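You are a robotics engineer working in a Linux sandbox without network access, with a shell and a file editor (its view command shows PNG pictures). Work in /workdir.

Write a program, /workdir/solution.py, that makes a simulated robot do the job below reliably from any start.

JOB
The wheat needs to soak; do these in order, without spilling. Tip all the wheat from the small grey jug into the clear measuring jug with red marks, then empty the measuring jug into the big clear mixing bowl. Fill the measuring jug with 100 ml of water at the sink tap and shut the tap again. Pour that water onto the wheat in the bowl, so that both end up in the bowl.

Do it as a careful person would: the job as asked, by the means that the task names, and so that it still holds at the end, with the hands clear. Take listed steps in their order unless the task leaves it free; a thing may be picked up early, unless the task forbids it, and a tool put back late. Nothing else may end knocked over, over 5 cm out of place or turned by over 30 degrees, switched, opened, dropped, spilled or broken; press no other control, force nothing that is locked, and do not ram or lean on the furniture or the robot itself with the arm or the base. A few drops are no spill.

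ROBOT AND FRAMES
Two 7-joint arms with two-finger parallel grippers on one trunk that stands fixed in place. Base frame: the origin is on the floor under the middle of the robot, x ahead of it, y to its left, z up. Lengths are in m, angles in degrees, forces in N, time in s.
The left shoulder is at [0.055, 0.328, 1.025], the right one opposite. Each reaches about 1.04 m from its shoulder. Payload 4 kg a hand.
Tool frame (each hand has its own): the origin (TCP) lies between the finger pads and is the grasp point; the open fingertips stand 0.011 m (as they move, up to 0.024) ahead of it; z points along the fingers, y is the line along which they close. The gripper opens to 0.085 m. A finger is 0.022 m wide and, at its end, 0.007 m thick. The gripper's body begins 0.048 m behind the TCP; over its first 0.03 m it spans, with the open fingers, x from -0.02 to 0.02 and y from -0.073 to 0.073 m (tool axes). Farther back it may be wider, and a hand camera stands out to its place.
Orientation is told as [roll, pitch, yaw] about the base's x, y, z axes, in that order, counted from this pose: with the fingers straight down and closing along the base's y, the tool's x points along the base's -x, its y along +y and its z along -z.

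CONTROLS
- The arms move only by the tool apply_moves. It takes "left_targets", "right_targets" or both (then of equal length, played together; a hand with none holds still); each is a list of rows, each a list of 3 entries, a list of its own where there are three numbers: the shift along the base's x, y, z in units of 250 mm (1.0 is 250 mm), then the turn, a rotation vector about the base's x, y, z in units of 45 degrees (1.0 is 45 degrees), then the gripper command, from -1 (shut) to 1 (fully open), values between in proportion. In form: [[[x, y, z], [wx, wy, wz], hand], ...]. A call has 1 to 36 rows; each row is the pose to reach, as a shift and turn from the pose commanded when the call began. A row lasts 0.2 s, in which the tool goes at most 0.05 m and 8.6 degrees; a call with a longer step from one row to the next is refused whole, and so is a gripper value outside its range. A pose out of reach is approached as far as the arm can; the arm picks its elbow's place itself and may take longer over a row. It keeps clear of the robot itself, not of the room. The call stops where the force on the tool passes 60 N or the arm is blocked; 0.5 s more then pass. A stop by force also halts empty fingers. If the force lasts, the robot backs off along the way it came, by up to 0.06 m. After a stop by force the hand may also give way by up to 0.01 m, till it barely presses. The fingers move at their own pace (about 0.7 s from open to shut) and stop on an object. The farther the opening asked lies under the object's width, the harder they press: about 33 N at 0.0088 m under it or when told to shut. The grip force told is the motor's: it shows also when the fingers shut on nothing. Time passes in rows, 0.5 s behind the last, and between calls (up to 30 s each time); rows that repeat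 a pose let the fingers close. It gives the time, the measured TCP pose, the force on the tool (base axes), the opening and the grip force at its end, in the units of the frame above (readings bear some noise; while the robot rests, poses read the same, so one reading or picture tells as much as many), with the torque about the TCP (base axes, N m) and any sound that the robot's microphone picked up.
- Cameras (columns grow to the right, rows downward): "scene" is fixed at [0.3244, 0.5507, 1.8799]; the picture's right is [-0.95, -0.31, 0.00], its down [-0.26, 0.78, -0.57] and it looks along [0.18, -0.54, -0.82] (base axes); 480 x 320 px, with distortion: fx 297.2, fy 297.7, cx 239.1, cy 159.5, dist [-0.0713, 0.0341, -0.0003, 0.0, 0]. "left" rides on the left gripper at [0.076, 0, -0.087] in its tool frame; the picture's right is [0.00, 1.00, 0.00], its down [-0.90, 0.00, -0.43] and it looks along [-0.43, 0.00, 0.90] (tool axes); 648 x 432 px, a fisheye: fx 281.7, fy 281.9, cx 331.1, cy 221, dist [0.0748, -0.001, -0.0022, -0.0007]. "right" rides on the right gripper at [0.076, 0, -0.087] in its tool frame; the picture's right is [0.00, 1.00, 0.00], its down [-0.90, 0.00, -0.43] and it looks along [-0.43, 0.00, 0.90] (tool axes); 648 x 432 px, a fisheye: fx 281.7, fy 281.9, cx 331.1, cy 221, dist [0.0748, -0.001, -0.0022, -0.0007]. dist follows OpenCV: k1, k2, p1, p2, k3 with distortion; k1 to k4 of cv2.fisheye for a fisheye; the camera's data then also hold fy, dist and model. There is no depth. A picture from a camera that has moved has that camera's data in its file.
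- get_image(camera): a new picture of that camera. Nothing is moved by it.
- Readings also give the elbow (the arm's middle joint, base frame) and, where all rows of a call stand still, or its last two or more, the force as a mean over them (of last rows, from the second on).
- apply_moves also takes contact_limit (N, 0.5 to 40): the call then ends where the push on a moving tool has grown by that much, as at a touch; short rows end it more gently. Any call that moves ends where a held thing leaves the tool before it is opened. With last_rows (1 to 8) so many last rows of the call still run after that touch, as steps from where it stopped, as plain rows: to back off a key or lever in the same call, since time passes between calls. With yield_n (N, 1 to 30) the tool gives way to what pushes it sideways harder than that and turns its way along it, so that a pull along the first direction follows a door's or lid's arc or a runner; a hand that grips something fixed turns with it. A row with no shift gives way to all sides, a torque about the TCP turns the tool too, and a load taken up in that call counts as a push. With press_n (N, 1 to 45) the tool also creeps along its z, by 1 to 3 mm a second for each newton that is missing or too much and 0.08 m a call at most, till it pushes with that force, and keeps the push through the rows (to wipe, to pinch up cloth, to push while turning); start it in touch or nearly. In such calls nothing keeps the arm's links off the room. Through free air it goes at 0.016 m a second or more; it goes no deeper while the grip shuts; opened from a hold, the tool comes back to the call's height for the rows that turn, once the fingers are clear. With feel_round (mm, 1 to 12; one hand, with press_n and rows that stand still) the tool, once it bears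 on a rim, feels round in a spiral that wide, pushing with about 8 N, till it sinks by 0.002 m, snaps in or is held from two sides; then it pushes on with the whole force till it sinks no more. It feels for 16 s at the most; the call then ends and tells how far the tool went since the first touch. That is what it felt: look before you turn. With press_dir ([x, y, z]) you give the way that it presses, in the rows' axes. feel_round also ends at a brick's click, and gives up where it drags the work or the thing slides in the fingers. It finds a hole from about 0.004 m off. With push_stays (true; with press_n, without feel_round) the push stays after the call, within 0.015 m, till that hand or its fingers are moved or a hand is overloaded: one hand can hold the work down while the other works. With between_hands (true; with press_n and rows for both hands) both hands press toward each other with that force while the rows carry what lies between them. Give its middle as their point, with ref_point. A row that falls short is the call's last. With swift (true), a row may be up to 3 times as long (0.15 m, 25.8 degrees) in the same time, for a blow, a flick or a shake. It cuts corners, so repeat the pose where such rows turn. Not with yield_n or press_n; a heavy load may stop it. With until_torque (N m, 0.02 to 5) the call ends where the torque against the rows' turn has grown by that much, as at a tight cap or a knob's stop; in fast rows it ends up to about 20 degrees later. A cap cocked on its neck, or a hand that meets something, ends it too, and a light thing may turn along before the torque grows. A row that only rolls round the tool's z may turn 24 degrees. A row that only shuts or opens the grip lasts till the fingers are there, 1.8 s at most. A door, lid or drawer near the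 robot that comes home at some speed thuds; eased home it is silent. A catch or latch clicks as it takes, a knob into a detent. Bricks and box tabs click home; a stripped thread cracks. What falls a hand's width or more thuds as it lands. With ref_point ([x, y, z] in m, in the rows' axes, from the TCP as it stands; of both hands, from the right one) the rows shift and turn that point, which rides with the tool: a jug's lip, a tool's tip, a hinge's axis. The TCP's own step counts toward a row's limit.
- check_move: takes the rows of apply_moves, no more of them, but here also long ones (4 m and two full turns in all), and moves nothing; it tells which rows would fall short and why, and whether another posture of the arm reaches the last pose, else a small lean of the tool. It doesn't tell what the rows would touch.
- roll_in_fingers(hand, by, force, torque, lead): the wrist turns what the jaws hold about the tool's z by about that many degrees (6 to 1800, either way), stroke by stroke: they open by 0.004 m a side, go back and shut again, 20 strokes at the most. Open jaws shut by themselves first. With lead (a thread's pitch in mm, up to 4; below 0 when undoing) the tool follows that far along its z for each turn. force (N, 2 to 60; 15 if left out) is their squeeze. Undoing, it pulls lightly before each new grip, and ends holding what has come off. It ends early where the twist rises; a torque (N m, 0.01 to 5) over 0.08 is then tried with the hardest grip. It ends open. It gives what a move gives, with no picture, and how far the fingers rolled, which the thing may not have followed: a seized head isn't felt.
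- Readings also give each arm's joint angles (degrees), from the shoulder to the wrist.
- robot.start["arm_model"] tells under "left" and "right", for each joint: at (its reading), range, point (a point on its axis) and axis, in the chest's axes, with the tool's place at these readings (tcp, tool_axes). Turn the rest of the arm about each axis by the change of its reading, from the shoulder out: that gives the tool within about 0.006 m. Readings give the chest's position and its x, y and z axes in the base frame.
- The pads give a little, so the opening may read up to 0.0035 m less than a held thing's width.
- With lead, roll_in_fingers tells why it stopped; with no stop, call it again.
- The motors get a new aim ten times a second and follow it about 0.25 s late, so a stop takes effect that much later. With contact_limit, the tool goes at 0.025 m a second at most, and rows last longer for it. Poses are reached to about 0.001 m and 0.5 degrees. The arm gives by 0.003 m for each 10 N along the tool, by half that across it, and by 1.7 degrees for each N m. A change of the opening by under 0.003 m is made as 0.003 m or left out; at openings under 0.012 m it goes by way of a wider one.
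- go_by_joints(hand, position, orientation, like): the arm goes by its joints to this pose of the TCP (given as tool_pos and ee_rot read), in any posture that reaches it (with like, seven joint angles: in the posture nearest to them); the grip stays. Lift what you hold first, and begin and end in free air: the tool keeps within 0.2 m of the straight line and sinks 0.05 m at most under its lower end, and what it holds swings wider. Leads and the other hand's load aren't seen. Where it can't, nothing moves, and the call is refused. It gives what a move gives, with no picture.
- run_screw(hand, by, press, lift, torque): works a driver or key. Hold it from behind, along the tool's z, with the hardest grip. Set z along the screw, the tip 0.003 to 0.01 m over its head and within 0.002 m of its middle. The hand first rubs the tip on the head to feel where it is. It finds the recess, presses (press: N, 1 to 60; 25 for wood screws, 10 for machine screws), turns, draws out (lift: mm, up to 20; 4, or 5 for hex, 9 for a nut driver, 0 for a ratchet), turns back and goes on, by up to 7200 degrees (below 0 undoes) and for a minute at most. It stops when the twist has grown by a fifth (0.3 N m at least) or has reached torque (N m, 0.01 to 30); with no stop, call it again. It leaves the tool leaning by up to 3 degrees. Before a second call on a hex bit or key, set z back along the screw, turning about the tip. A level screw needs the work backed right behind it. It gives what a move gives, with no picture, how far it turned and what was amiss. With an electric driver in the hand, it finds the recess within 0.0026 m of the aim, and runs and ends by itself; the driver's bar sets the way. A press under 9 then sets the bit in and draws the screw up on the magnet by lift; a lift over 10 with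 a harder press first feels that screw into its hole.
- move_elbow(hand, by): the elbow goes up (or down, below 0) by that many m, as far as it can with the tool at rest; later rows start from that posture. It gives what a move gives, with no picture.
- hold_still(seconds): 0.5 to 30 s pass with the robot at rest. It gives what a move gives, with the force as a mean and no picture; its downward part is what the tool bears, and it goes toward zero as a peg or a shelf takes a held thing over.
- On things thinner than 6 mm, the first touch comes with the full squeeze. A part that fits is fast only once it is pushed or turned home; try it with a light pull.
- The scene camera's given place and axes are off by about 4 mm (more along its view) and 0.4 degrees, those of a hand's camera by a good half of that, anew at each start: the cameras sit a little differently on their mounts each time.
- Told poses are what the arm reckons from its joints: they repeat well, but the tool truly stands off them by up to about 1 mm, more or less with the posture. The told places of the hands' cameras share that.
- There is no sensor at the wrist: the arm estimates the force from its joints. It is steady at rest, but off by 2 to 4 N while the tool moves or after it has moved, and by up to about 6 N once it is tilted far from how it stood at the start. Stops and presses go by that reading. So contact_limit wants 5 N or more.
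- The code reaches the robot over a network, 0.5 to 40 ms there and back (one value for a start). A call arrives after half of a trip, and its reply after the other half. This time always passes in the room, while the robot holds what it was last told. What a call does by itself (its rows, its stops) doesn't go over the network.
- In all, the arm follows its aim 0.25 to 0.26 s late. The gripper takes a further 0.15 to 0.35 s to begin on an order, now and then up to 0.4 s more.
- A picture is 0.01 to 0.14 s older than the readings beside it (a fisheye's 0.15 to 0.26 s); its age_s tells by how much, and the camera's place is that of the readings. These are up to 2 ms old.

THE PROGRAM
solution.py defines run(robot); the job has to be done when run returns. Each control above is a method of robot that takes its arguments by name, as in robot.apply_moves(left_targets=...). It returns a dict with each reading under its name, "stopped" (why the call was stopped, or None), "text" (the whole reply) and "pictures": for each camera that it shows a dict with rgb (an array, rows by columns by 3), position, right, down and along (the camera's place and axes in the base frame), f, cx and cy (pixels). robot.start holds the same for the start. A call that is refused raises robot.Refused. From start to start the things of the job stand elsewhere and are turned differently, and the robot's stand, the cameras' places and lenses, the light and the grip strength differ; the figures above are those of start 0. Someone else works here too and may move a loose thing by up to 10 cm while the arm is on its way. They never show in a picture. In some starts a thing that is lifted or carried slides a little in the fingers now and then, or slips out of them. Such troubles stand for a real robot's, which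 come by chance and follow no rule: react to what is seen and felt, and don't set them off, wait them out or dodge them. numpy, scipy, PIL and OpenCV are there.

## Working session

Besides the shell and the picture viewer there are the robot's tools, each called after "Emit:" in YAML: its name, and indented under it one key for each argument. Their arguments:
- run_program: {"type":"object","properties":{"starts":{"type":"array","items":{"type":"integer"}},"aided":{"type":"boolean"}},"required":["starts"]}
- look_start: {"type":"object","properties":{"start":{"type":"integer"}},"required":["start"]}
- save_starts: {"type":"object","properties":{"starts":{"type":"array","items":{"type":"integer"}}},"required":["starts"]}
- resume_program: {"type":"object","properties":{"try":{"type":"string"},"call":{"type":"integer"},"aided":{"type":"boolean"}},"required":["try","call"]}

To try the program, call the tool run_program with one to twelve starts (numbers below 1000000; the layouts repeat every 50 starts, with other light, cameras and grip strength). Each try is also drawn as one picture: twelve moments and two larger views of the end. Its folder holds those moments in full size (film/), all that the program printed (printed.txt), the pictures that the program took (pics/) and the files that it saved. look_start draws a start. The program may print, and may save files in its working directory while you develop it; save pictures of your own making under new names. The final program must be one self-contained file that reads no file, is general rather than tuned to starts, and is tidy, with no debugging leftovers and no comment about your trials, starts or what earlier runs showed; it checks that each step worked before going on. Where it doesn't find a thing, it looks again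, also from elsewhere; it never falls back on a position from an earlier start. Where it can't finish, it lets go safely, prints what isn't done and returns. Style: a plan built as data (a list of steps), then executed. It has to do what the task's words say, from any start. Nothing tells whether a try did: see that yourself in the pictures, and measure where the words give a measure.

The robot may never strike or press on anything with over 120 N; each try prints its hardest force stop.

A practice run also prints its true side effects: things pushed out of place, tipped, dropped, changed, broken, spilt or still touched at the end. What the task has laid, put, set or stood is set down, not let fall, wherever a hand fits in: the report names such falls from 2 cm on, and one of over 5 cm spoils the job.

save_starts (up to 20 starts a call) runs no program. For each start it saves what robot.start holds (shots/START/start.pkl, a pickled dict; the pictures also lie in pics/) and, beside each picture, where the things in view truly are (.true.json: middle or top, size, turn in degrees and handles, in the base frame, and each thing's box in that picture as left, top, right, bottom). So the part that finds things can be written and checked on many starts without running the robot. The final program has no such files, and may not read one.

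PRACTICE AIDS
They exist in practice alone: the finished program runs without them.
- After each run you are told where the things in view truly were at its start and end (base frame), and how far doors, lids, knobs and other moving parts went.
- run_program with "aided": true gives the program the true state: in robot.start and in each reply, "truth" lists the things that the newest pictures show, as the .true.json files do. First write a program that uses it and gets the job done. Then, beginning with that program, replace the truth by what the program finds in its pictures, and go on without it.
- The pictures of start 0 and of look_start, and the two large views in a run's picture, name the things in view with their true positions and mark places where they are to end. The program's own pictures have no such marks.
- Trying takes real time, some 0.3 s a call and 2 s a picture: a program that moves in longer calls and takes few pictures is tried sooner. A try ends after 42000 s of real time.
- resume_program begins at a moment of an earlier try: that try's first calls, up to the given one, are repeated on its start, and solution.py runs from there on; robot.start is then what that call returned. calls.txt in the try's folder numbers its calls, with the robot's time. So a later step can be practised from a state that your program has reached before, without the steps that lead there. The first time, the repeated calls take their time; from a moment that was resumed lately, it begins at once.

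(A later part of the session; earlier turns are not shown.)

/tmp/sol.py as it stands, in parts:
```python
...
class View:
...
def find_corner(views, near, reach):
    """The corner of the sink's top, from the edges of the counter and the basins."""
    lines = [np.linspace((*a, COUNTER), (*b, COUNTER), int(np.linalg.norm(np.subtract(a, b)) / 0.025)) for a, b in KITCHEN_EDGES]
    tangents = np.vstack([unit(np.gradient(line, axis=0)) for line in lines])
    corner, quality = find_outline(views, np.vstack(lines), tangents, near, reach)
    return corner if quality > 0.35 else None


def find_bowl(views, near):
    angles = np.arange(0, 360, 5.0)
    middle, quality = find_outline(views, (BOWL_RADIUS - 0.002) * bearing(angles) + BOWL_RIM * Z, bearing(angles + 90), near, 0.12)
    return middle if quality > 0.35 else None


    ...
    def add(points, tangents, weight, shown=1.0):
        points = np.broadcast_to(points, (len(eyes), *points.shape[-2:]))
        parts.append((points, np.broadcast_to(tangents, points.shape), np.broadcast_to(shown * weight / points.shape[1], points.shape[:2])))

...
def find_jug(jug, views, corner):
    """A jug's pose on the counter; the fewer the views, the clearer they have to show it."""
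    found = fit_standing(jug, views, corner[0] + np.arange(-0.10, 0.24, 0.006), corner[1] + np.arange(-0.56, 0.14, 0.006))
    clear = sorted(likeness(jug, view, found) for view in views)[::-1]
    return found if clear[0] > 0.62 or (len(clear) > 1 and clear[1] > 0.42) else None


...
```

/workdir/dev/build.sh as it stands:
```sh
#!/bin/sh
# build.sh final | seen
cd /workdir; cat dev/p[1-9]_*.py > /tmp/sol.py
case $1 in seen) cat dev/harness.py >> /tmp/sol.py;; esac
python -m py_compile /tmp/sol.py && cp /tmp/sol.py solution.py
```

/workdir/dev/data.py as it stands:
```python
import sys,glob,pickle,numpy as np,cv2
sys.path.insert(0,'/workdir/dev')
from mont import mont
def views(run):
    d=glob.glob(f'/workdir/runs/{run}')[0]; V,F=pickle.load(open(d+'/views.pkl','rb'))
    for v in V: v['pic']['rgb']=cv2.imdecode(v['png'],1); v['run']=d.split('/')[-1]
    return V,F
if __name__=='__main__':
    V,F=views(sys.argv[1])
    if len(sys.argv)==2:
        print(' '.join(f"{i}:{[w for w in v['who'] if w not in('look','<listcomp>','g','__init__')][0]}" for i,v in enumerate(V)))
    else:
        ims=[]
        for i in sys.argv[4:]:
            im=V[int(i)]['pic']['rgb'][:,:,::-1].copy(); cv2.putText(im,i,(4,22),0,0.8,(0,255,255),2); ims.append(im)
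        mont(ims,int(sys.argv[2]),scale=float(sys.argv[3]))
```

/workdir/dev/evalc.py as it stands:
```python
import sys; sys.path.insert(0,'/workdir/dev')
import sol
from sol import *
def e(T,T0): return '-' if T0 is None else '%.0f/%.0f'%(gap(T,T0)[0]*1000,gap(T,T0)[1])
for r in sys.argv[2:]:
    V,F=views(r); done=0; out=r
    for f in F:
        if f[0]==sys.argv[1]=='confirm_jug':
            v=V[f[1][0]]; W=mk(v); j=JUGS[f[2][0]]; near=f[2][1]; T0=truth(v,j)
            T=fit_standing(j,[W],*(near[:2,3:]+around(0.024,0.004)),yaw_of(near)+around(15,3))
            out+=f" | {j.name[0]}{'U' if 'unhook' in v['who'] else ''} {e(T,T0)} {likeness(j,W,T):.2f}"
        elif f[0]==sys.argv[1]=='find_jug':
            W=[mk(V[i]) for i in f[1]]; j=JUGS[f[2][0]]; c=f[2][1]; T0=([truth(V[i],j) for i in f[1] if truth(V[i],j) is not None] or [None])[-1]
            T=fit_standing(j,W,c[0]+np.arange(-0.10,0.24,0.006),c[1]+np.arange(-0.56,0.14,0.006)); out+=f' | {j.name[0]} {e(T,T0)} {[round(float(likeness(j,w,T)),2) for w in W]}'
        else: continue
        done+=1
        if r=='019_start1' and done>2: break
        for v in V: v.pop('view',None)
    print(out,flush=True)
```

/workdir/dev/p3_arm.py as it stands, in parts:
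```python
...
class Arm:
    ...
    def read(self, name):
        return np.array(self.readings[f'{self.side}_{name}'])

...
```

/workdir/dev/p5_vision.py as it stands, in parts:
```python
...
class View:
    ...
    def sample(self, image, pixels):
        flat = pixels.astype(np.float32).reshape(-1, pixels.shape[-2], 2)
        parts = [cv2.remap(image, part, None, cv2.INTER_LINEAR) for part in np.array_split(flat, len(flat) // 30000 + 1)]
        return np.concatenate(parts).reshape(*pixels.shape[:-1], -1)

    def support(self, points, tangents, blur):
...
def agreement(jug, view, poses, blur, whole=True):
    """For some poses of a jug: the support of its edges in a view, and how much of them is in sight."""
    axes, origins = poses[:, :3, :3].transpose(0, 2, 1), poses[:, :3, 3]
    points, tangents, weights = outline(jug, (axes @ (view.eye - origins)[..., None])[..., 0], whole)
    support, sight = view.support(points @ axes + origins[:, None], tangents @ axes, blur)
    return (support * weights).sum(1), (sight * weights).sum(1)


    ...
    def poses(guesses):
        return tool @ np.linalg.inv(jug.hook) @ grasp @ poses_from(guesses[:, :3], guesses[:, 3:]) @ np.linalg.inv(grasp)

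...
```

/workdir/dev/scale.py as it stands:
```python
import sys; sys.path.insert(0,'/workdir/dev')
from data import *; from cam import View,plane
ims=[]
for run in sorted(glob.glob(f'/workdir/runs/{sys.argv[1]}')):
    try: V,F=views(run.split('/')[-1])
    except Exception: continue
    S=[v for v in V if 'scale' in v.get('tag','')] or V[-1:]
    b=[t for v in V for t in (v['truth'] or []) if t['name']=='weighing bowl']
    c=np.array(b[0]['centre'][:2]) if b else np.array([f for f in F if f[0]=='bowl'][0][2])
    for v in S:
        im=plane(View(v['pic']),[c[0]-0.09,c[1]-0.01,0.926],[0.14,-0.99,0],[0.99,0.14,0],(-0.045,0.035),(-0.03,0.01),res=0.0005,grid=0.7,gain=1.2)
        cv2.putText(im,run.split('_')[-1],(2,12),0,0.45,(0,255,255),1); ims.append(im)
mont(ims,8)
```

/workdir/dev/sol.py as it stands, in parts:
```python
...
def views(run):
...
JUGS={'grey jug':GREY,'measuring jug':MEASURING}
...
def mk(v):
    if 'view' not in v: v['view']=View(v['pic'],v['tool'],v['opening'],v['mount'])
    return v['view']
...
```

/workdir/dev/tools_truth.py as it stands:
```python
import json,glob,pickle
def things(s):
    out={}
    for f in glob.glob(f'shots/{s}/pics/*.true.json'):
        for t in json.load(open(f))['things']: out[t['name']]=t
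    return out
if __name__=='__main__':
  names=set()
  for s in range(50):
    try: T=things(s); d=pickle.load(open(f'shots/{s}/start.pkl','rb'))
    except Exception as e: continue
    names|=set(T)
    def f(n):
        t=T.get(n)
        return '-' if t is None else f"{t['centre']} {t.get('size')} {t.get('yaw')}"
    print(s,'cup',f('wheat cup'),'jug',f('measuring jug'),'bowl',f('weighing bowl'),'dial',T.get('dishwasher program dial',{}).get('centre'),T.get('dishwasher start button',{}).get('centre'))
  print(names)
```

```bash
cd /workdir; cat > /tmp/m.py <<'E'
import sys,tracemalloc,time,resource; sys.path.insert(0,'/workdir/dev')
from sol import *
print('base MB',resource.getrusage(0).ru_maxrss//1024)
V,F=views('019_start0'); seen=set()
for f in F:
    if f[0] in seen or f[0] in('lever','brown'): continue
    seen.add(f[0]); W=[mk(V[i]) for i in f[1]]; a=[JUGS.get(x,x) if isinstance(x,str) else x for x in f[2]]
    tracemalloc.start(); t=time.process_time()
    if f[0]=='find_corner': find_corner(W,(0.5,-0.04),0.25)
    elif f[0]=='find_bowl': find_bowl(W,*a)
    elif f[0]=='find_jug': find_jug(a[0],W,a[1])
    else: globals()[f[0]](a[0],W[0],a[1])
    print(f[0],'peak MB',tracemalloc.get_traced_memory()[1]>>20,'cpu',round(time.process_time()-t,1)); tracemalloc.stop()
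E
export OMP_NUM_THREADS=1; python /tmp/m.py; (python dev/fake.py 2 3 & python dev/fake.py -m -s 110 111; wait)
```

```text
base MB 78
find_corner peak MB 95 cpu 0.6
find_bowl peak MB 9 cpu 0.1
find_jug peak MB 108 cpu 2.1
confirm_jug peak MB 4 cpu 0.8
find_hold peak MB 519 cpu 3.2
2 ok t 314 shifts 2 noway 1 swing 31.2 water 100 cpu 11
110 ok t 350 shifts 3 noway 0 swing 36.3 water 100 cpu 18 moved grey jug at 6 to -0.024,-0.413,-45 slid grey jug 20 t=172 slid measuring jug 17 t=293
3 ok t 312 shifts 2 noway 0 swing 29.9 water 100 cpu 11
111 ok t 324 shifts 3 noway 5 swing 34.0 water 100 cpu 16 moved grey jug at 4 to -0.005,-0.410,-79 slid grey jug -19 t=122 slid measuring jug 14 t=186
```

```bash
cd /workdir; python - <<'E'
s=open('dev/p5_vision.py').read()
s=s.replace('''    axes, origins = poses[:, :3, :3].transpose(0, 2, 1), poses[:, :3, 3]
''','''    if len(poses) > 800:
        return np.hstack([agreement(jug, view, part, blur, whole) for part in np.array_split(poses, len(poses) // 400)])
    axes, origins = poses[:, :3, :3].transpose(0, 2, 1), poses[:, :3, 3]
''')
s=s.replace('''        parts = [cv2.remap(image, part, None, cv2.INTER_LINEAR) for part in np.array_split(flat, len(flat) // 30000 + 1)]
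        return np.concatenate(parts).reshape(*pixels.shape[:-1], -1)
''','''        return cv2.remap(image, flat, None, cv2.INTER_LINEAR).reshape(*pixels.shape[:-1], -1)
''')
open('dev/p5_vision.py','w').write(s)
E
export OMP_NUM_THREADS=1; python /tmp/m.py; python dev/evalc.py confirm_jug 019_start0;  python dev/evalc.py find_jug 019_start0; dev/build.sh seen
```

```text
base MB 78
find_corner peak MB 95 cpu 0.5
find_bowl peak MB 9 cpu 0.1
find_jug peak MB 7 cpu 1.9
confirm_jug peak MB 4 cpu 0.7
find_hold peak MB 23 cpu 2.3
019_start0 | m 2/0 0.72 | m 2/1 0.71 | m 2/1 0.65 | g 3/2 0.84 | g 3/1 0.74 | g 2/0 0.85 | m 2/0 0.84 | m 0/1 0.78 | g 2/1 0.82 | g 3/2 0.71 | gU 2/2 0.72 | mU 1/1 0.76
019_start0 | m 2/0 [0.61, 0.6] | g 3/1 [0.66, 0.9]
```

Emit:
run_program:
  starts: [102,103,105,107,108,109,110,111,113,114,115,116]
  aided: true

```text
start 102: the program ran to its end; ended at 391 s after 187 calls; force stops 0; side effects: none; picture: runs/020_start102/film.png
truly, at the start (base frame, m): wheat cup middle [0.524, -0.361, 0.941], turned -22.0 degrees; measuring jug middle [0.488, -0.171, 0.975], turned 65.0 degrees; weighing bowl middle [0.76, -0.2, 0.996], turned -90.0 degrees; dishwasher program dial middle [0.373, -0.25, 0.777], turned to 0.0 degrees (shut 0.0, open 240.0); tare button middle [0.664, -0.245, 0.926], slid to -0.0 (shut 0.0, open 0.003); kettle switch middle [0.704, -0.361, 0.941], turned to 0.0 degrees (shut 0.0, open 14.0); dishwasher start button middle [0.382, -0.5, 0.771], slid to -0.0 (shut 0.0, open 0.002); dishwasher power button middle [0.382, -0.15, 0.771], slid to -0.0 (shut 0.0, open 0.002); kettle lid middle [0.779, -0.442, 1.118], turned to -0.0 degrees (shut 0.0, open 82.0); kettle middle [0.752, -0.448, 1.017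], turned -165.0 degrees
truly, at the end (base frame, m): wheat cup middle [0.48, -0.443, 0.941], turned -47.0 degrees; measuring jug middle [0.504, -0.245, 0.975], turned 42.0 degrees; weighing bowl middle [0.76, -0.2, 0.996], turned -90.0 degrees; kettle lid middle [0.779, -0.442, 1.118], turned to -0.0 degrees (shut 0.0, open 82.0); kettle switch middle [0.704, -0.361, 0.941], turned to 0.0 degrees (shut 0.0, open 14.0); right lower cupboard flap middle [0.639, 0.253, 1.636], turned to 0.0 degrees (shut 0.0, open 85.0); tare button middle [0.664, -0.245, 0.926], slid to -0.0 (shut 0.0, open 0.003)
truly, parts that move: dishwasher program dial turns from 0 (shut) to 240 (open) degrees: 0 at the start, 0 to 0 on the way, 0 at the end; tare button slides from 0 (shut) to 3 (open) mm: -0 at the start, -0 to -0 on the way, -0 at the end; kettle switch turns from 0 (shut) to 14 (open) degrees: 0 at the start, 0 to 0 on the way, 0 at the end; dishwasher start button slides from 0 (shut) to 2 (open) mm: -0 at the start, -0 to -0 on the way, -0 at the end; dishwasher power button slides from 0 (shut) to 2 (open) mm: -0 at the start, -0 to -0 on the way, -0 at the end; kettle lid turns from 0 (shut) to 82 (open) degrees: -0 at the start, -0 to -0 on the way, -0 at the end; right lower cupboard flap turns from 0 (shut) to 85 (open) degrees: 0 at the start, 0 to 0 on the way, 0 at the end; washer lid turns from 0 (shut) to 95 (open) degrees: -0 at the start, -0 to -0 on the way, -0 at the end

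start 103: the program ran to its end; ended at 382 s after 179 calls; force stops 0; side effects: none; picture: runs/020_start103/film.png
truly, at the start (base frame, m): wheat cup middle [0.55, -0.386, 0.941], turned 106.0 degrees; measuring jug middle [0.544, -0.047, 0.975], turned 105.0 degrees; weighing bowl middle [0.86, -0.1, 0.996], turned -90.0 degrees; dishwasher start button middle [0.482, -0.4, 0.771], slid to -0.0 (shut 0.0, open 0.002); dishwasher program dial middle [0.473, -0.15, 0.777], turned to 0.0 degrees (shut 0.0, open 240.0)
truly, at the end (base frame, m): wheat cup middle [0.581, -0.341, 0.941], turned -47.0 degrees; measuring jug middle [0.599, -0.142, 0.975], turned 41.0 degrees; weighing bowl middle [0.86, -0.1, 0.996], turned -90.0 degrees; kettle lid middle [0.879, -0.342, 1.118], turned to -0.0 degrees (shut 0.0, open 82.0); postcard middle [0.735, -0.085, 1.6], turned -90.0 degrees; kettle switch middle [0.804, -0.261, 0.941], turned to 0.0 degrees (shut 0.0, open 14.0); right lower cupboard flap middle [0.739, 0.353, 1.636], turned to 0.0 degrees (shut 0.0, open 85.0); tare button middle [0.764, -0.145, 0.926], slid to -0.0 (shut 0.0, open 0.003)
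truly, parts that move: dishwasher start button slides from 0 (shut) to 2 (open) mm: -0 at the start, -0 to -0 on the way, -0 at the end; dishwasher program dial turns from 0 (shut) to 240 (open) degrees: 0 at the start, 0 to 0 on the way, 0 at the end; kettle lid turns from 0 (shut) to 82 (open) degrees: -0 at the start, -0 to -0 on the way, -0 at the end; kettle switch turns from 0 (shut) to 14 (open) degrees: 0 at the start, 0 to 0 on the way, 0 at the end; tare button slides from 0 (shut) to 3 (open) mm: -0 at the start, -0 to -0 on the way, -0 at the end; right lower cupboard flap turns from 0 (shut) to 85 (open) degrees: 0 at the start, 0 to 0 on the way, 0 at the end; toaster lever slides from 0 (shut) to 70 (open) mm: -0 at the start, -0 to -0 on the way, -0 at the end; washer lid turns from 0 (shut) to 95 (open) degrees: -0 at the start, -0 to -0 on the way, -0 at the end

start 105: the program ran to its end; ended at 425 s after 202 calls; force stops 0; side effects: none; picture: runs/020_start105/film.png
truly, at the start (base frame, m): wheat cup middle [0.499, -0.41, 0.941], turned -70.0 degrees; measuring jug middle [0.46, -0.17, 0.975], turned 112.0 degrees; weighing bowl middle [0.76, -0.2, 0.996], turned -90.0 degrees; dishwasher program dial middle [0.373, -0.25, 0.777], turned to 0.0 degrees (shut 0.0, open 240.0); tare button middle [0.664, -0.245, 0.926], slid to -0.0 (shut 0.0, open 0.003); kettle switch middle [0.704, -0.361, 0.941], turned to 0.0 degrees (shut 0.0, open 14.0); dishwasher start button middle [0.382, -0.5, 0.771], slid to -0.0 (shut 0.0, open 0.002); dishwasher power button middle [0.382, -0.15, 0.771], slid to -0.0 (shut 0.0, open 0.002); kettle lid middle [0.779, -0.442, 1.118], turned to -0.0 degrees (shut 0.0, open 82.0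); kettle middle [0.752, -0.448, 1.017], turned -165.0 degrees
truly, at the end (base frame, m): wheat cup middle [0.48, -0.443, 0.941], turned -36.0 degrees; measuring jug middle [0.487, -0.237, 0.975], turned 39.0 degrees; weighing bowl middle [0.76, -0.2, 0.996], turned -90.0 degrees; kettle lid middle [0.779, -0.442, 1.118], turned to -0.0 degrees (shut 0.0, open 82.0); kettle switch middle [0.704, -0.361, 0.941], turned to 0.0 degrees (shut 0.0, open 14.0); right lower cupboard flap middle [0.639, 0.253, 1.636], turned to 0.0 degrees (shut 0.0, open 85.0); tare button middle [0.664, -0.245, 0.926], slid to -0.0 (shut 0.0, open 0.003)
truly, parts that move: dishwasher program dial turns from 0 (shut) to 240 (open) degrees: 0 at the start, 0 to 0 on the way, 0 at the end; tare button slides from 0 (shut) to 3 (open) mm: -0 at the start, -0 to -0 on the way, -0 at the end; kettle switch turns from 0 (shut) to 14 (open) degrees: 0 at the start, 0 to 0 on the way, 0 at the end; dishwasher start button slides from 0 (shut) to 2 (open) mm: -0 at the start, -0 to -0 on the way, -0 at the end; dishwasher power button slides from 0 (shut) to 2 (open) mm: -0 at the start, -0 to -0 on the way, -0 at the end; kettle lid turns from 0 (shut) to 82 (open) degrees: -0 at the start, -0 to -0 on the way, -0 at the end; right lower cupboard flap turns from 0 (shut) to 85 (open) degrees: 0 at the start, 0 to 0 on the way, 0 at the end; washer lid turns from 0 (shut) to 95 (open) degrees: -0 at the start, -0 to -0 on the way, -0 at the end

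start 107: the program ran to its end; ended at 382 s after 175 calls; force stops 0; side effects: none; picture: runs/020_start107/film.png
truly, at the start (base frame, m): wheat cup middle [0.441, -0.458, 0.941], turned 20.0 degrees; measuring jug middle [0.477, -0.146, 0.975], turned 132.0 degrees; weighing bowl middle [0.76, -0.15, 0.996], turned -90.0 degrees; dishwasher start button middle [0.382, -0.45, 0.771], slid to -0.0 (shut 0.0, open 0.002); dishwasher program dial middle [0.373, -0.2, 0.777], turned to 0.0 degrees (shut 0.0, open 240.0); kettle switch middle [0.704, -0.311, 0.941], turned to 0.0 degrees (shut 0.0, open 14.0); tare button middle [0.664, -0.195, 0.926], slid to -0.0 (shut 0.0, open 0.003); kettle lid middle [0.779, -0.392, 1.118], turned to -0.0 degrees (shut 0.0, open 82.0); kettle middle [0.752, -0.398, 1.017], turned -165.0 degrees; dishwasher power button middle [0.382, -0.1, 0.771], slid to -0.0 (shut 0.0, open 0.002)
truly, at the end (base frame, m): wheat cup middle [0.478, -0.388, 0.941], turned -47.0 degrees; measuring jug middle [0.498, -0.188, 0.975], turned 39.0 degrees; weighing bowl middle [0.76, -0.15, 0.996], turned -90.0 degrees; kettle lid middle [0.779, -0.392, 1.118], turned to -0.0 degrees (shut 0.0, open 82.0); postcard middle [0.635, -0.135, 1.6], turned -90.0 degrees; kettle switch middle [0.704, -0.311, 0.941], turned to 0.0 degrees (shut 0.0, open 14.0); right lower cupboard flap middle [0.639, 0.303, 1.636], turned to 0.0 degrees (shut 0.0, open 85.0); tare button middle [0.664, -0.195, 0.926], slid to -0.0 (shut 0.0, open 0.003)
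truly, parts that move: dishwasher start button slides from 0 (shut) to 2 (open) mm: -0 at the start, -0 to -0 on the way, -0 at the end; dishwasher program dial turns from 0 (shut) to 240 (open) degrees: 0 at the start, 0 to 0 on the way, 0 at the end; kettle switch turns from 0 (shut) to 14 (open) degrees: 0 at the start, 0 to 0 on the way, 0 at the end; tare button slides from 0 (shut) to 3 (open) mm: -0 at the start, -0 to -0 on the way, -0 at the end; kettle lid turns from 0 (shut) to 82 (open) degrees: -0 at the start, -0 to -0 on the way, -0 at the end; dishwasher power button slides from 0 (shut) to 2 (open) mm: -0 at the start, -0 to -0 on the way, -0 at the end; right lower cupboard flap turns from 0 (shut) to 85 (open) degrees: 0 at the start, 0 to 0 on the way, 0 at the end; washer lid turns from 0 (shut) to 95 (open) degrees: -0 at the start, -0 to -0 on the way, -0 at the end

start 108: the program ran to its end; ended at 397 s after 178 calls; force stops 0; side effects: none; picture: runs/020_start108/film.png
truly, at the start (base frame, m): wheat cup middle [0.504, -0.494, 0.941], turned -51.0 degrees; measuring jug middle [0.532, -0.173, 0.975], turned -84.0 degrees; weighing bowl middle [0.76, -0.2, 0.996], turned -90.0 degrees; dishwasher program dial middle [0.373, -0.25, 0.777], turned to 0.0 degrees (shut 0.0, open 240.0); tare button middle [0.664, -0.245, 0.926], slid to -0.0 (shut 0.0, open 0.003); kettle switch middle [0.704, -0.361, 0.941], turned to 0.0 degrees (shut 0.0, open 14.0); dishwasher start button middle [0.382, -0.5, 0.771], slid to -0.0 (shut 0.0, open 0.002); dishwasher power button middle [0.382, -0.15, 0.771], slid to -0.0 (shut 0.0, open 0.002); kettle lid middle [0.779, -0.442, 1.118], turned to -0.0 degrees (shut 0.0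, open 82.0); kettle middle [0.752, -0.448, 1.017], turned -165.0 degrees
truly, at the end (base frame, m): wheat cup middle [0.483, -0.441, 0.941], turned -47.0 degrees; measuring jug middle [0.5, -0.244, 0.975], turned 40.0 degrees; weighing bowl middle [0.76, -0.2, 0.996], turned -90.0 degrees; kettle lid middle [0.779, -0.442, 1.118], turned to -0.0 degrees (shut 0.0, open 82.0); kettle switch middle [0.704, -0.361, 0.941], turned to 0.0 degrees (shut 0.0, open 14.0); right lower cupboard flap middle [0.639, 0.253, 1.636], turned to 0.0 degrees (shut 0.0, open 85.0); tare button middle [0.664, -0.245, 0.926], slid to -0.0 (shut 0.0, open 0.003)
truly, parts that move: dishwasher program dial turns from 0 (shut) to 240 (open) degrees: 0 at the start, 0 to 0 on the way, 0 at the end; tare button slides from 0 (shut) to 3 (open) mm: -0 at the start, -0 to -0 on the way, -0 at the end; kettle switch turns from 0 (shut) to 14 (open) degrees: 0 at the start, 0 to 0 on the way, 0 at the end; dishwasher start button slides from 0 (shut) to 2 (open) mm: -0 at the start, -0 to -0 on the way, -0 at the end; dishwasher power button slides from 0 (shut) to 2 (open) mm: -0 at the start, -0 to -0 on the way, -0 at the end; kettle lid turns from 0 (shut) to 82 (open) degrees: -0 at the start, -0 to -0 on the way, -0 at the end; right lower cupboard flap turns from 0 (shut) to 85 (open) degrees: 0 at the start, 0 to 0 on the way, 0 at the end; washer lid turns from 0 (shut) to 95 (open) degrees: -0 at the start, -0 to -0 on the way, -0 at the end

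start 109: the program ran to its end; ended at 440 s after 207 calls; force stops 0; side effects: none; picture: runs/020_start109/film.png
truly, at the start (base frame, m): wheat cup middle [0.44, -0.397, 0.941], turned -93.0 degrees; measuring jug middle [0.487, -0.161, 0.975], turned -54.0 degrees; weighing bowl middle [0.76, -0.2, 0.996], turned -90.0 degrees; dishwasher program dial middle [0.373, -0.25, 0.777], turned to 0.0 degrees (shut 0.0, open 240.0); tare button middle [0.664, -0.245, 0.926], slid to -0.0 (shut 0.0, open 0.003); kettle switch middle [0.704, -0.361, 0.941], turned to 0.0 degrees (shut 0.0, open 14.0); dishwasher start button middle [0.382, -0.5, 0.771], slid to -0.0 (shut 0.0, open 0.002); dishwasher power button middle [0.382, -0.15, 0.771], slid to -0.0 (shut 0.0, open 0.002); kettle lid middle [0.779, -0.442, 1.118], turned to -0.0 degrees (shut 0.0, open 82.0); kettle middle [0.752, -0.448, 1.017], turned -165.0 degrees
truly, at the end (base frame, m): wheat cup middle [0.479, -0.442, 0.941], turned -48.0 degrees; measuring jug middle [0.502, -0.244, 0.975], turned 42.0 degrees; weighing bowl middle [0.76, -0.2, 0.996], turned -90.0 degrees; kettle lid middle [0.779, -0.442, 1.118], turned to -0.0 degrees (shut 0.0, open 82.0); postcard middle [0.635, -0.185, 1.6], turned -90.0 degrees; kettle switch middle [0.704, -0.361, 0.941], turned to 0.0 degrees (shut 0.0, open 14.0); right lower cupboard flap middle [0.639, 0.253, 1.636], turned to 0.0 degrees (shut 0.0, open 85.0); tare button middle [0.664, -0.245, 0.926], slid to -0.0 (shut 0.0, open 0.003)
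truly, parts that move: dishwasher program dial turns from 0 (shut) to 240 (open) degrees: 0 at the start, 0 to 0 on the way, 0 at the end; tare button slides from 0 (shut) to 3 (open) mm: -0 at the start, -0 to -0 on the way, -0 at the end; kettle switch turns from 0 (shut) to 14 (open) degrees: 0 at the start, 0 to 0 on the way, 0 at the end; dishwasher start button slides from 0 (shut) to 2 (open) mm: -0 at the start, -0 to -0 on the way, -0 at the end; dishwasher power button slides from 0 (shut) to 2 (open) mm: -0 at the start, -0 to -0 on the way, -0 at the end; kettle lid turns from 0 (shut) to 82 (open) degrees: -0 at the start, -0 to -0 on the way, -0 at the end; right lower cupboard flap turns from 0 (shut) to 85 (open) degrees: 0 at the start, 0 to 0 on the way, 0 at the end; washer lid turns from 0 (shut) to 95 (open) degrees: -0 at the start, -0 to -0 on the way, -0 at the end

start 110: the program ran to its end; ended at 535 s after 238 calls; force stops 0; side effects: none; picture: runs/020_start110/film.png
truly, at the start (base frame, m): wheat cup middle [0.449, -0.511, 0.941], turned -118.0 degrees; measuring jug middle [0.52, -0.288, 0.975], turned -84.0 degrees; weighing bowl middle [0.76, -0.2, 0.996], turned -90.0 degrees; blue door handle middle [0.212, -1.004, 1.04], turned to -0.0 degrees (shut 0.0, open 40.0); dishwasher start button middle [0.382, -0.5, 0.771], slid to -0.0 (shut 0.0, open 0.002); toaster lever middle [0.583, -0.847, 0.966], slid to -0.0 (shut 0.0, open 0.07)
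truly, at the end (base frame, m): wheat cup middle [0.481, -0.444, 0.941], turned -48.0 degrees; measuring jug middle [0.503, -0.244, 0.975], turned 41.0 degrees; weighing bowl middle [0.76, -0.2, 0.996], turned -90.0 degrees; kettle lid middle [0.779, -0.442, 1.118], turned to -0.0 degrees (shut 0.0, open 82.0); kettle switch middle [0.704, -0.361, 0.941], turned to 0.0 degrees (shut 0.0, open 14.0); postcard middle [0.635, -0.185, 1.6], turned -90.0 degrees; right lower cupboard flap middle [0.639, 0.253, 1.636], turned to 0.0 degrees (shut 0.0, open 85.0); tare button middle [0.664, -0.245, 0.926], slid to -0.0 (shut 0.0, open 0.003)
truly, parts that move: blue door handle turns from 0 (shut) to 40 (open) degrees: -0 at the start, -0 to -0 on the way, -0 at the end; dishwasher start button slides from 0 (shut) to 2 (open) mm: -0 at the start, -0 to -0 on the way, -0 at the end; toaster lever slides from 0 (shut) to 70 (open) mm: -0 at the start, -0 to -0 on the way, -0 at the end; kettle lid turns from 0 (shut) to 82 (open) degrees: -0 at the start, -0 to -0 on the way, -0 at the end; kettle switch turns from 0 (shut) to 14 (open) degrees: 0 at the start, 0 to 0 on the way, 0 at the end; tare button slides from 0 (shut) to 3 (open) mm: -0 at the start, -0 to -0 on the way, -0 at the end; right lower cupboard flap turns from 0 (shut) to 85 (open) degrees: 0 at the start, 0 to 0 on the way, 0 at the end; dishwasher program dial turns from 0 (shut) to 240 (open) degrees: 0 at the start, 0 to 0 on the way, 0 at the end

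start 111: the program ran to its end; ended at 385 s after 180 calls; force stops 0; side effects: none; picture: runs/020_start111/film.png
truly, at the start (base frame, m): wheat cup middle [0.56, -0.437, 0.941], turned -79.0 degrees; measuring jug middle [0.547, -0.166, 0.975], turned -58.0 degrees; weighing bowl middle [0.86, -0.2, 0.996], turned -90.0 degrees; blue door handle middle [0.312, -1.004, 1.04], turned to -0.0 degrees (shut 0.0, open 40.0); dishwasher start button middle [0.482, -0.5, 0.771], slid to -0.0 (shut 0.0, open 0.002)
truly, at the end (base frame, m): wheat cup middle [0.6, -0.437, 0.941], turned -73.0 degrees; measuring jug middle [0.587, -0.237, 0.975], turned 43.0 degrees; weighing bowl middle [0.86, -0.2, 0.996], turned -90.0 degrees; kettle lid middle [0.879, -0.442, 1.118], turned to -0.0 degrees (shut 0.0, open 82.0); kettle switch middle [0.804, -0.361, 0.941], turned to 0.0 degrees (shut 0.0, open 14.0); postcard middle [0.735, -0.185, 1.6], turned -90.0 degrees; right lower cupboard flap middle [0.739, 0.253, 1.636], turned to 0.0 degrees (shut 0.0, open 85.0); tare button middle [0.764, -0.245, 0.926], slid to -0.0 (shut 0.0, open 0.003)
truly, parts that move: blue door handle turns from 0 (shut) to 40 (open) degrees: -0 at the start, -0 to -0 on the way, -0 at the end; dishwasher start button slides from 0 (shut) to 2 (open) mm: -0 at the start, -0 to -0 on the way, -0 at the end; kettle lid turns from 0 (shut) to 82 (open) degrees: -0 at the start, -0 to -0 on the way, -0 at the end; kettle switch turns from 0 (shut) to 14 (open) degrees: 0 at the start, 0 to 0 on the way, 0 at the end; tare button slides from 0 (shut) to 3 (open) mm: -0 at the start, -0 to -0 on the way, -0 at the end; right lower cupboard flap turns from 0 (shut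) to 85 (open) degrees: 0 at the start, 0 to 0 on the way, 0 at the end; dishwasher program dial turns from 0 (shut) to 240 (open) degrees: 0 at the start, 0 to 0 on the way, 0 at the end; kitchen tap spout turns from -15 (shut) to 55 (open) degrees: -0 at the start, -0.1 to 0.4 on the way, 0.4 at the end

start 113: the program ran to its end; ended at 378 s after 172 calls; force stops 0; side effects: none; picture: runs/020_start113/film.png
truly, at the start (base frame, m): wheat cup middle [0.5, -0.426, 0.941], turned 102.0 degrees; measuring jug middle [0.51, -0.239, 0.975], turned -12.0 degrees; weighing bowl middle [0.76, -0.15, 0.996], turned -90.0 degrees; dishwasher start button middle [0.382, -0.45, 0.771], slid to -0.0 (shut 0.0, open 0.002); dishwasher program dial middle [0.373, -0.2, 0.777], turned to 0.0 degrees (shut 0.0, open 240.0); kettle switch middle [0.704, -0.311, 0.941], turned to 0.0 degrees (shut 0.0, open 14.0); tare button middle [0.664, -0.195, 0.926], slid to -0.0 (shut 0.0, open 0.003); kettle lid middle [0.779, -0.392, 1.118], turned to -0.0 degrees (shut 0.0, open 82.0); kettle middle [0.752, -0.398, 1.017], turned -165.0 degrees; dishwasher power button middle [0.382, -0.1, 0.771], slid to -0.0 (shut 0.0, open 0.002)
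truly, at the end (base frame, m): wheat cup middle [0.48, -0.39, 0.941], turned -48.0 degrees; measuring jug middle [0.5, -0.193, 0.975], turned 42.0 degrees; weighing bowl middle [0.76, -0.15, 0.996], turned -90.0 degrees; kettle lid middle [0.779, -0.392, 1.118], turned to -0.0 degrees (shut 0.0, open 82.0); postcard middle [0.635, -0.135, 1.6], turned -90.0 degrees; right lower cupboard flap middle [0.639, 0.303, 1.636], turned to 0.0 degrees (shut 0.0, open 85.0); kettle switch middle [0.704, -0.311, 0.941], turned to 0.0 degrees (shut 0.0, open 14.0); tare button middle [0.664, -0.195, 0.926], slid to -0.0 (shut 0.0, open 0.003)
truly, parts that move: dishwasher start button slides from 0 (shut) to 2 (open) mm: -0 at the start, -0 to -0 on the way, -0 at the end; dishwasher program dial turns from 0 (shut) to 240 (open) degrees: 0 at the start, 0 to 0 on the way, 0 at the end; kettle switch turns from 0 (shut) to 14 (open) degrees: 0 at the start, 0 to 0 on the way, 0 at the end; tare button slides from 0 (shut) to 3 (open) mm: -0 at the start, -0 to -0 on the way, -0 at the end; kettle lid turns from 0 (shut) to 82 (open) degrees: -0 at the start, -0 to -0 on the way, -0 at the end; dishwasher power button slides from 0 (shut) to 2 (open) mm: -0 at the start, -0 to -0 on the way, -0 at the end; right lower cupboard flap turns from 0 (shut) to 85 (open) degrees: 0 at the start, 0 to 0 on the way, 0 at the end; washer lid turns from 0 (shut) to 95 (open) degrees: -0 at the start, -0 to -0 on the way, -0 at the end

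start 114: the program ran to its end; ended at 421 s after 201 calls; force stops 0; side effects: none; picture: runs/020_start114/film.png
truly, at the start (base frame, m): wheat cup middle [0.553, -0.501, 0.941], turned -73.0 degrees; measuring jug middle [0.498, -0.179, 0.975], turned -10.0 degrees; weighing bowl middle [0.76, -0.2, 0.996], turned -90.0 degrees; dishwasher program dial middle [0.373, -0.25, 0.777], turned to 0.0 degrees (shut 0.0, open 240.0); tare button middle [0.664, -0.245, 0.926], slid to -0.0 (shut 0.0, open 0.003); kettle switch middle [0.704, -0.361, 0.941], turned to 0.0 degrees (shut 0.0, open 14.0); dishwasher start button middle [0.382, -0.5, 0.771], slid to -0.0 (shut 0.0, open 0.002); dishwasher power button middle [0.382, -0.15, 0.771], slid to -0.0 (shut 0.0, open 0.002); kettle lid middle [0.779, -0.442, 1.118], turned to -0.0 degrees (shut 0.0, open 82.0); kettle middle [0.752, -0.448, 1.017], turned -165.0 degrees
truly, at the end (base frame, m): wheat cup middle [0.48, -0.443, 0.941], turned -46.0 degrees; measuring jug middle [0.505, -0.246, 0.975], turned 42.0 degrees; weighing bowl middle [0.76, -0.2, 0.996], turned -90.0 degrees; kettle lid middle [0.779, -0.442, 1.118], turned to -0.0 degrees (shut 0.0, open 82.0); kettle switch middle [0.704, -0.361, 0.941], turned to 0.0 degrees (shut 0.0, open 14.0); postcard middle [0.635, -0.185, 1.6], turned -90.0 degrees; right lower cupboard flap middle [0.639, 0.253, 1.636], turned to 0.0 degrees (shut 0.0, open 85.0); tare button middle [0.664, -0.245, 0.926], slid to -0.0 (shut 0.0, open 0.003)
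truly, parts that move: dishwasher program dial turns from 0 (shut) to 240 (open) degrees: 0 at the start, 0 to 0 on the way, 0 at the end; tare button slides from 0 (shut) to 3 (open) mm: -0 at the start, -0 to -0 on the way, -0 at the end; kettle switch turns from 0 (shut) to 14 (open) degrees: 0 at the start, 0 to 0 on the way, 0 at the end; dishwasher start button slides from 0 (shut) to 2 (open) mm: -0 at the start, -0 to -0 on the way, -0 at the end; dishwasher power button slides from 0 (shut) to 2 (open) mm: -0 at the start, -0 to -0 on the way, -0 at the end; kettle lid turns from 0 (shut) to 82 (open) degrees: -0 at the start, -0 to -0 on the way, -0 at the end; right lower cupboard flap turns from 0 (shut) to 85 (open) degrees: 0 at the start, 0 to 0 on the way, 0 at the end; washer lid turns from 0 (shut) to 95 (open) degrees: -0 at the start, -0 to -0 on the way, -0 at the end

start 115: the program ran to its end; ended at 331 s after 157 calls; force stops 0; side effects: wheat cup tipped; picture: runs/020_start115/film.png
truly, at the start (base frame, m): wheat cup middle [0.373, -0.436, 0.941], turned 113.0 degrees; measuring jug middle [0.443, -0.196, 0.975], turned 82.0 degrees; weighing bowl middle [0.71, -0.2, 0.996], turned -90.0 degrees; tare button middle [0.614, -0.245, 0.926], slid to -0.0 (shut 0.0, open 0.003); kettle switch middle [0.654, -0.361, 0.941], turned to 0.0 degrees (shut 0.0, open 14.0); dishwasher program dial middle [0.323, -0.25, 0.777], turned to 0.0 degrees (shut 0.0, open 240.0); kettle lid middle [0.729, -0.442, 1.118], turned to -0.0 degrees (shut 0.0, open 82.0); kettle middle [0.702, -0.448, 1.017], turned -165.0 degrees; dishwasher start button middle [0.332, -0.5, 0.771], slid to -0.0 (shut 0.0, open 0.002); dishwasher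 power button middle [0.332, -0.15, 0.771], slid to -0.0 (shut 0.0, open 0.002); kitchen scale middle [0.699, -0.202, 0.917], turned -82.0 degrees; kettle base middle [0.732, -0.44, 0.914], turned -165.0 degrees; lunch plate middle [0.63, 0.31, 0.768], turned -111.0 degrees
truly, at the end (base frame, m): wheat cup middle [0.494, -0.427, 0.931], turned -60.0 degrees; measuring jug middle [0.45, -0.244, 0.975], turned 39.0 degrees; weighing bowl middle [0.71, -0.2, 0.996], turned -90.0 degrees; tare button middle [0.614, -0.245, 0.926], slid to -0.0 (shut 0.0, open 0.003); kettle switch middle [0.654, -0.361, 0.941], turned to 0.0 degrees (shut 0.0, open 14.0); right lower cupboard flap middle [0.589, 0.253, 1.636], turned to 0.0 degrees (shut 0.0, open 85.0); dishwasher program dial middle [0.323, -0.25, 0.777], turned to 0.0 degrees (shut 0.0, open 240.0); kettle lid middle [0.729, -0.442, 1.118], turned to -0.0 degrees (shut 0.0, open 82.0)
truly, parts that move: tare button slides from 0 (shut) to 3 (open) mm: -0 at the start, -0 to -0 on the way, -0 at the end; kettle switch turns from 0 (shut) to 14 (open) degrees: 0 at the start, 0 to 0 on the way, 0 at the end; dishwasher program dial turns from 0 (shut) to 240 (open) degrees: 0 at the start, 0 to 0 on the way, 0 at the end; kettle lid turns from 0 (shut) to 82 (open) degrees: -0 at the start, -0 to -0 on the way, -0 at the end; dishwasher start button slides from 0 (shut) to 2 (open) mm: -0 at the start, -0 to -0 on the way, -0 at the end; dishwasher power button slides from 0 (shut) to 2 (open) mm: -0 at the start, -0 to -0 on the way, -0 at the end; right lower cupboard flap turns from 0 (shut) to 85 (open) degrees: 0 at the start, 0 to 0 on the way, 0 at the end; toaster lever slides from 0 (shut) to 70 (open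) mm: -0 at the start, -0 to -0 on the way, -0 at the end

start 116: the program ran to its end; ended at 360 s after 164 calls; force stops 0; side effects: none; picture: runs/020_start116/film.png
truly, at the start (base frame, m): wheat cup middle [0.5, -0.431, 0.941], turned 70.0 degrees; measuring jug middle [0.498, -0.23, 0.975], turned 34.0 degrees; weighing bowl middle [0.76, -0.2, 0.996], turned -90.0 degrees; dishwasher program dial middle [0.373, -0.25, 0.777], turned to 0.0 degrees (shut 0.0, open 240.0); tare button middle [0.664, -0.245, 0.926], slid to -0.0 (shut 0.0, open 0.003); kettle switch middle [0.704, -0.361, 0.941], turned to 0.0 degrees (shut 0.0, open 14.0); dishwasher start button middle [0.382, -0.5, 0.771], slid to -0.0 (shut 0.0, open 0.002); dishwasher power button middle [0.382, -0.15, 0.771], slid to -0.0 (shut 0.0, open 0.002); kettle lid middle [0.779, -0.442, 1.118], turned to -0.0 degrees (shut 0.0, open 82.0); kettle middle [0.752, -0.448, 1.017], turned -165.0 degrees
truly, at the end (base frame, m): wheat cup middle [0.483, -0.44, 0.941], turned -47.0 degrees; measuring jug middle [0.507, -0.241, 0.975], turned 43.0 degrees; weighing bowl middle [0.76, -0.2, 0.996], turned -90.0 degrees; kettle lid middle [0.779, -0.442, 1.118], turned to -0.0 degrees (shut 0.0, open 82.0); postcard middle [0.635, -0.185, 1.6], turned -90.0 degrees; kettle switch middle [0.704, -0.361, 0.941], turned to 0.0 degrees (shut 0.0, open 14.0); right lower cupboard flap middle [0.639, 0.253, 1.636], turned to 0.0 degrees (shut 0.0, open 85.0); tare button middle [0.664, -0.245, 0.926], slid to -0.0 (shut 0.0, open 0.003)
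truly, parts that move: dishwasher program dial turns from 0 (shut) to 240 (open) degrees: 0 at the start, 0 to 0 on the way, 0 at the end; tare button slides from 0 (shut) to 3 (open) mm: -0 at the start, -0 to -0 on the way, -0 at the end; kettle switch turns from 0 (shut) to 14 (open) degrees: 0 at the start, 0 to 0 on the way, 0 at the end; dishwasher start button slides from 0 (shut) to 2 (open) mm: -0 at the start, -0 to -0 on the way, -0 at the end; dishwasher power button slides from 0 (shut) to 2 (open) mm: -0 at the start, -0 to -0 on the way, -0 at the end; kettle lid turns from 0 (shut) to 82 (open) degrees: -0 at the start, -0 to -0 on the way, -0 at the end; right lower cupboard flap turns from 0 (shut) to 85 (open) degrees: 0 at the start, 0 to 0 on the way, 0 at the end; washer lid turns from 0 (shut) to 95 (open) degrees: -0 at the start, -0 to -0 on the way, -0 at the end
```

```bash
cd /workdir; for d in runs/020_*; do echo "$d $(grep -c '^done' $d/printed.txt) max wall $(awk '{split($7,a,"="); if (a[2]+0>m) m=a[2]+0} END{print m}' $d/wall.txt) $(grep -E '^(trouble|not done|Traceback)' $d/printed.txt | cut -c1-150 | tr '\n' ';')"; done; grep . runs/020_start115/printed.txt | cut -c1-175 | sed -n '10,62p'; OMP_NUM_THREADS=1 python dev/scale.py '020_*'
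```

```text
runs/020_start102 8 max wall 373 
runs/020_start103 8 max wall 354 
runs/020_start105 8 max wall 403 
runs/020_start107 8 max wall 350 
runs/020_start108 8 max wall 385 
runs/020_start109 8 max wall 404 
runs/020_start110 8 max wall 399 trouble (draw the water and shut the tap): no water runs into the jug;
runs/020_start111 8 max wall 521 
runs/020_start113 8 max wall 372 
runs/020_start114 8 max wall 378 
runs/020_start115 3 max wall 79 trouble (tip the wheat into the measuring jug): the grey jug is not to be seen in its place on the counter;trouble (tip the wheat into the measuring jug): the grey jug is not to be seen in its place on the counter;trouble (tip the wheat into the measuring jug): the grey jug is not to be seen in its place on the counter;trouble (put the jugs down and take the hands away): the grey jug is not to be seen in its place on the counter;trouble (put the jugs down and take the hands away): the grey jug is not to be seen in its place on the counter;trouble (put the jugs down and take the hands away): the grey jug is not to be seen in its place on the counter;not done: tip the wheat into the measuring jug; empty the measuring jug into the bowl; draw the water and shut the tap; pour the water onto the wheat;;
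runs/020_start116 8 max wall 377 
done: find the bowl and the jugs
   begin right n=12 t=33.7 q=[18, 5, -10, 93, 4, 80, 35] w=0.04 z=1.0927 F=[1.5, -1.3, 3.4]
    confirm_jug [4] t 35.0  measuring jug err 3mm/0d prior 3mm/1d [0.66]
    confirm_jug [5] t 37.0  measuring jug err 2mm/2d prior 3mm/0d [0.67]
   grip right n=19 t=43.5 q=[23, 7, -4, 102, 4, 69, 36] w=0.0048 z=1.0326 F=[-2.6, 0.9, 3.5]
  [22 t=50.1] stopped in row 9 (right hand): the force on the tool changed by as much as was asked; the commanded pose now lies on the row's line, as far along as the tool got
   lower right n=22 t=50.1 q=[24, 11, 2, 96, 4, 72, -4] w=0.0048 z=1.0324 F=[-0.5, 0.4, 3.6]
    confirm_jug [6] t 54.2  measuring jug err 0mm/0d prior 0mm/1d [0.67]
   begin right n=29 t=67.3 q=[-12, 5, 11, 93, -1, 82, 137] w=0.0851 z=1.0932 F=[1.0, 1.6, 2.8]
    confirm_jug [7] t 68.7  grey jug err 3mm/1d prior 1mm/1d [0.9]
    confirm_jug [8] t 71.5  grey jug err 1mm/0d prior 3mm/1d [0.86]
   grip right n=36 t=78.6 q=[-19, 12, 4, 113, -1, 55, 136] w=0.072 z=0.9484 F=[-0.5, 0.0, 2.3]
  [39 t=89.0] stopped in row 9 (right hand): the force on the tool changed by as much as was asked; the commanded pose now lies on the row's line, as far along as the tool got
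   lower right n=39 t=89.0 q=[4, 15, 24, 109, -7, 57, -21] w=0.072 z=0.9487 F=[0.3, 2.6, -0.2]
    confirm_jug [9] t 93.9  grey jug err 2mm/2d prior 1mm/1d [0.89]
done: stand the jugs ready
   begin right n=43 t=97.1 q=[-1, -27, 2, 97, 6, 70, -7] w=0.0851 z=1.2699 F=[0.6, 0.2, -0.3]
   begin left n=46 t=106.3 q=[38, 18, -11, 125, 3, -34, 1] w=0.0281 z=1.0836 F=[-1.2, 2.1, 0.7]
    confirm_jug [10] t 107.7  measuring jug err 0mm/0d prior 0mm/0d [0.87]
    confirm_jug [11] t 110.2  measuring jug err 2mm/2d prior 0mm/0d [0.74]
   grip left n=53 t=116.9 q=[40, 36, -9, 116, 6, -43, 2] w=0.0099 z=0.9998 F=[-5.0, 1.6, 0.4]
    find_hold [12] t 116.9  measuring jug off 4mm/1d [0.59]
   begin right n=58 t=134.0 q=[-70, 43, 2, 103, 119, -98, -29] w=0.0281 z=1.0198 F=[-2.9, 2.3, -1.6]
    confirm_jug [13] t 135.3  grey jug err 1mm/1d prior 2mm/2d [0.81]
    confirm_jug [14] t 138.0  grey jug err 3mm/2d prior 1mm/1d [0.71]
   grip right n=65 t=144.7 q=[-63, 50, -1, 109, 112, -86, -19] w=0.0156 z=0.9460 F=[-4.6, 1.9, 0.4]
    find_hold [15] t 144.7  grey jug off 2mm/2d [0.7]
   begin right n=69 t=154.4 q=[-28, 40, 1, 86, 110, -101, -51] w=0.0156 z=1.1124 F=[-3.4, 0.9, -0.5]
    find_hold [16] t 154.4  grey jug off 6mm/2d [0.6]
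   begin right n=71 t=158.6 q=[-32, 38, -4, 87, 112, -98, -50] w=0.0156 z=1.1177 F=[-2.7, 3.1, -2.8]
    find_hold [17] t 158.6  grey jug off 6mm/3d [0.6]
   begin right n=86 t=189.0 q=[-62, 28, 1, 108, 110, -95, -42] w=0.0156 z=1.1167 F=[-1.4, 0.4, -2.0]
    find_hold [18] t 189.0  grey jug off 2mm/2d [0.72]
  [89 t=197.0] stopped in row 14 (right hand): the force on the tool changed by as much as was asked; the commanded pose now lies on the row's line, as far along as the tool g
   lower right n=89 t=197.0 q=[-62, 49, 1, 113, 110, -86, -17] w=0.0156 z=0.9453 F=[-2.6, 1.3, 0.4]
    confirm_jug [19] t 202.8 NONE grey jug err None prior 23mm/29d [0.39]
    find_hold [19] t 202.8 NONE grey jug off None [0.32]
  [98 t=219.2] heard: thud
   begin right n=98 t=219.2 q=[-1, -27, 2, 97, 6, 70, -8] w=0.0276 z=1.2702 F=[0.1, -0.8, 0.4]
    find_jug [20] t 219.2 NONE grey jug err None [0.44]
   begin right n=100 t=222.3 q=[6, -20, -12, 97, 2, 63, -9] w=0.0276 z=1.2502 F=[-0.5, -0.1, -0.4]
    find_jug [20, 21] t 222.3 NONE grey jug err None [0.36, 0.34]
   begin right n=102 t=227.0 q=[4, -20, 26, 96, 0, 63, 14] w=0.0276 z=1.2504 F=[-1.7, 0.6, 0.5]
    find_jug [20, 21, 22] t 227.0 NONE grey jug err None [0.3, 0.21, 0.3]
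   begin right n=104 t=230.6 q=[6, -34, 1, 109, -3, 66, 5] w=0.0276 z=1.2196 F=[-0.5, 0.9, -0.2]
    find_jug [20, 21, 22, 23] t 230.6 NONE grey jug err None [0.29, 0.06, 0.02, 0.17]
trouble (tip the wheat into the measuring jug): the grey jug is not to be seen in its place on the counter
    confirm_jug [24] t 239.2  measuring jug err 2mm/2d prior 1mm/2d [0.72]
   begin right n=111 t=243.1 q=[-5, -27, 1, 97, 3, 70, -4] w=0.0276 z=1.2696 F=[0.7, 2.5, 0.0]
   begin left n=113 t=249.9 q=[12, -19, -23, 92, 10, 70, -27] w=0.0281 z=1.2701 F=[0.4, 0.7, -0.9]
    find_jug [25, 26] t 249.9 NONE grey jug err None [0.24, 0.32]
   begin right n=116 t=253.7 q=[2, -20, -14, 97, -1, 63, -7] w=0.0276 z=1.2500 F=[-0.4, 1.4, 0.5]
    find_jug [25, 26, 27] t 253.7 NONE grey jug err None [0.26, 0.26, 0.36]
```

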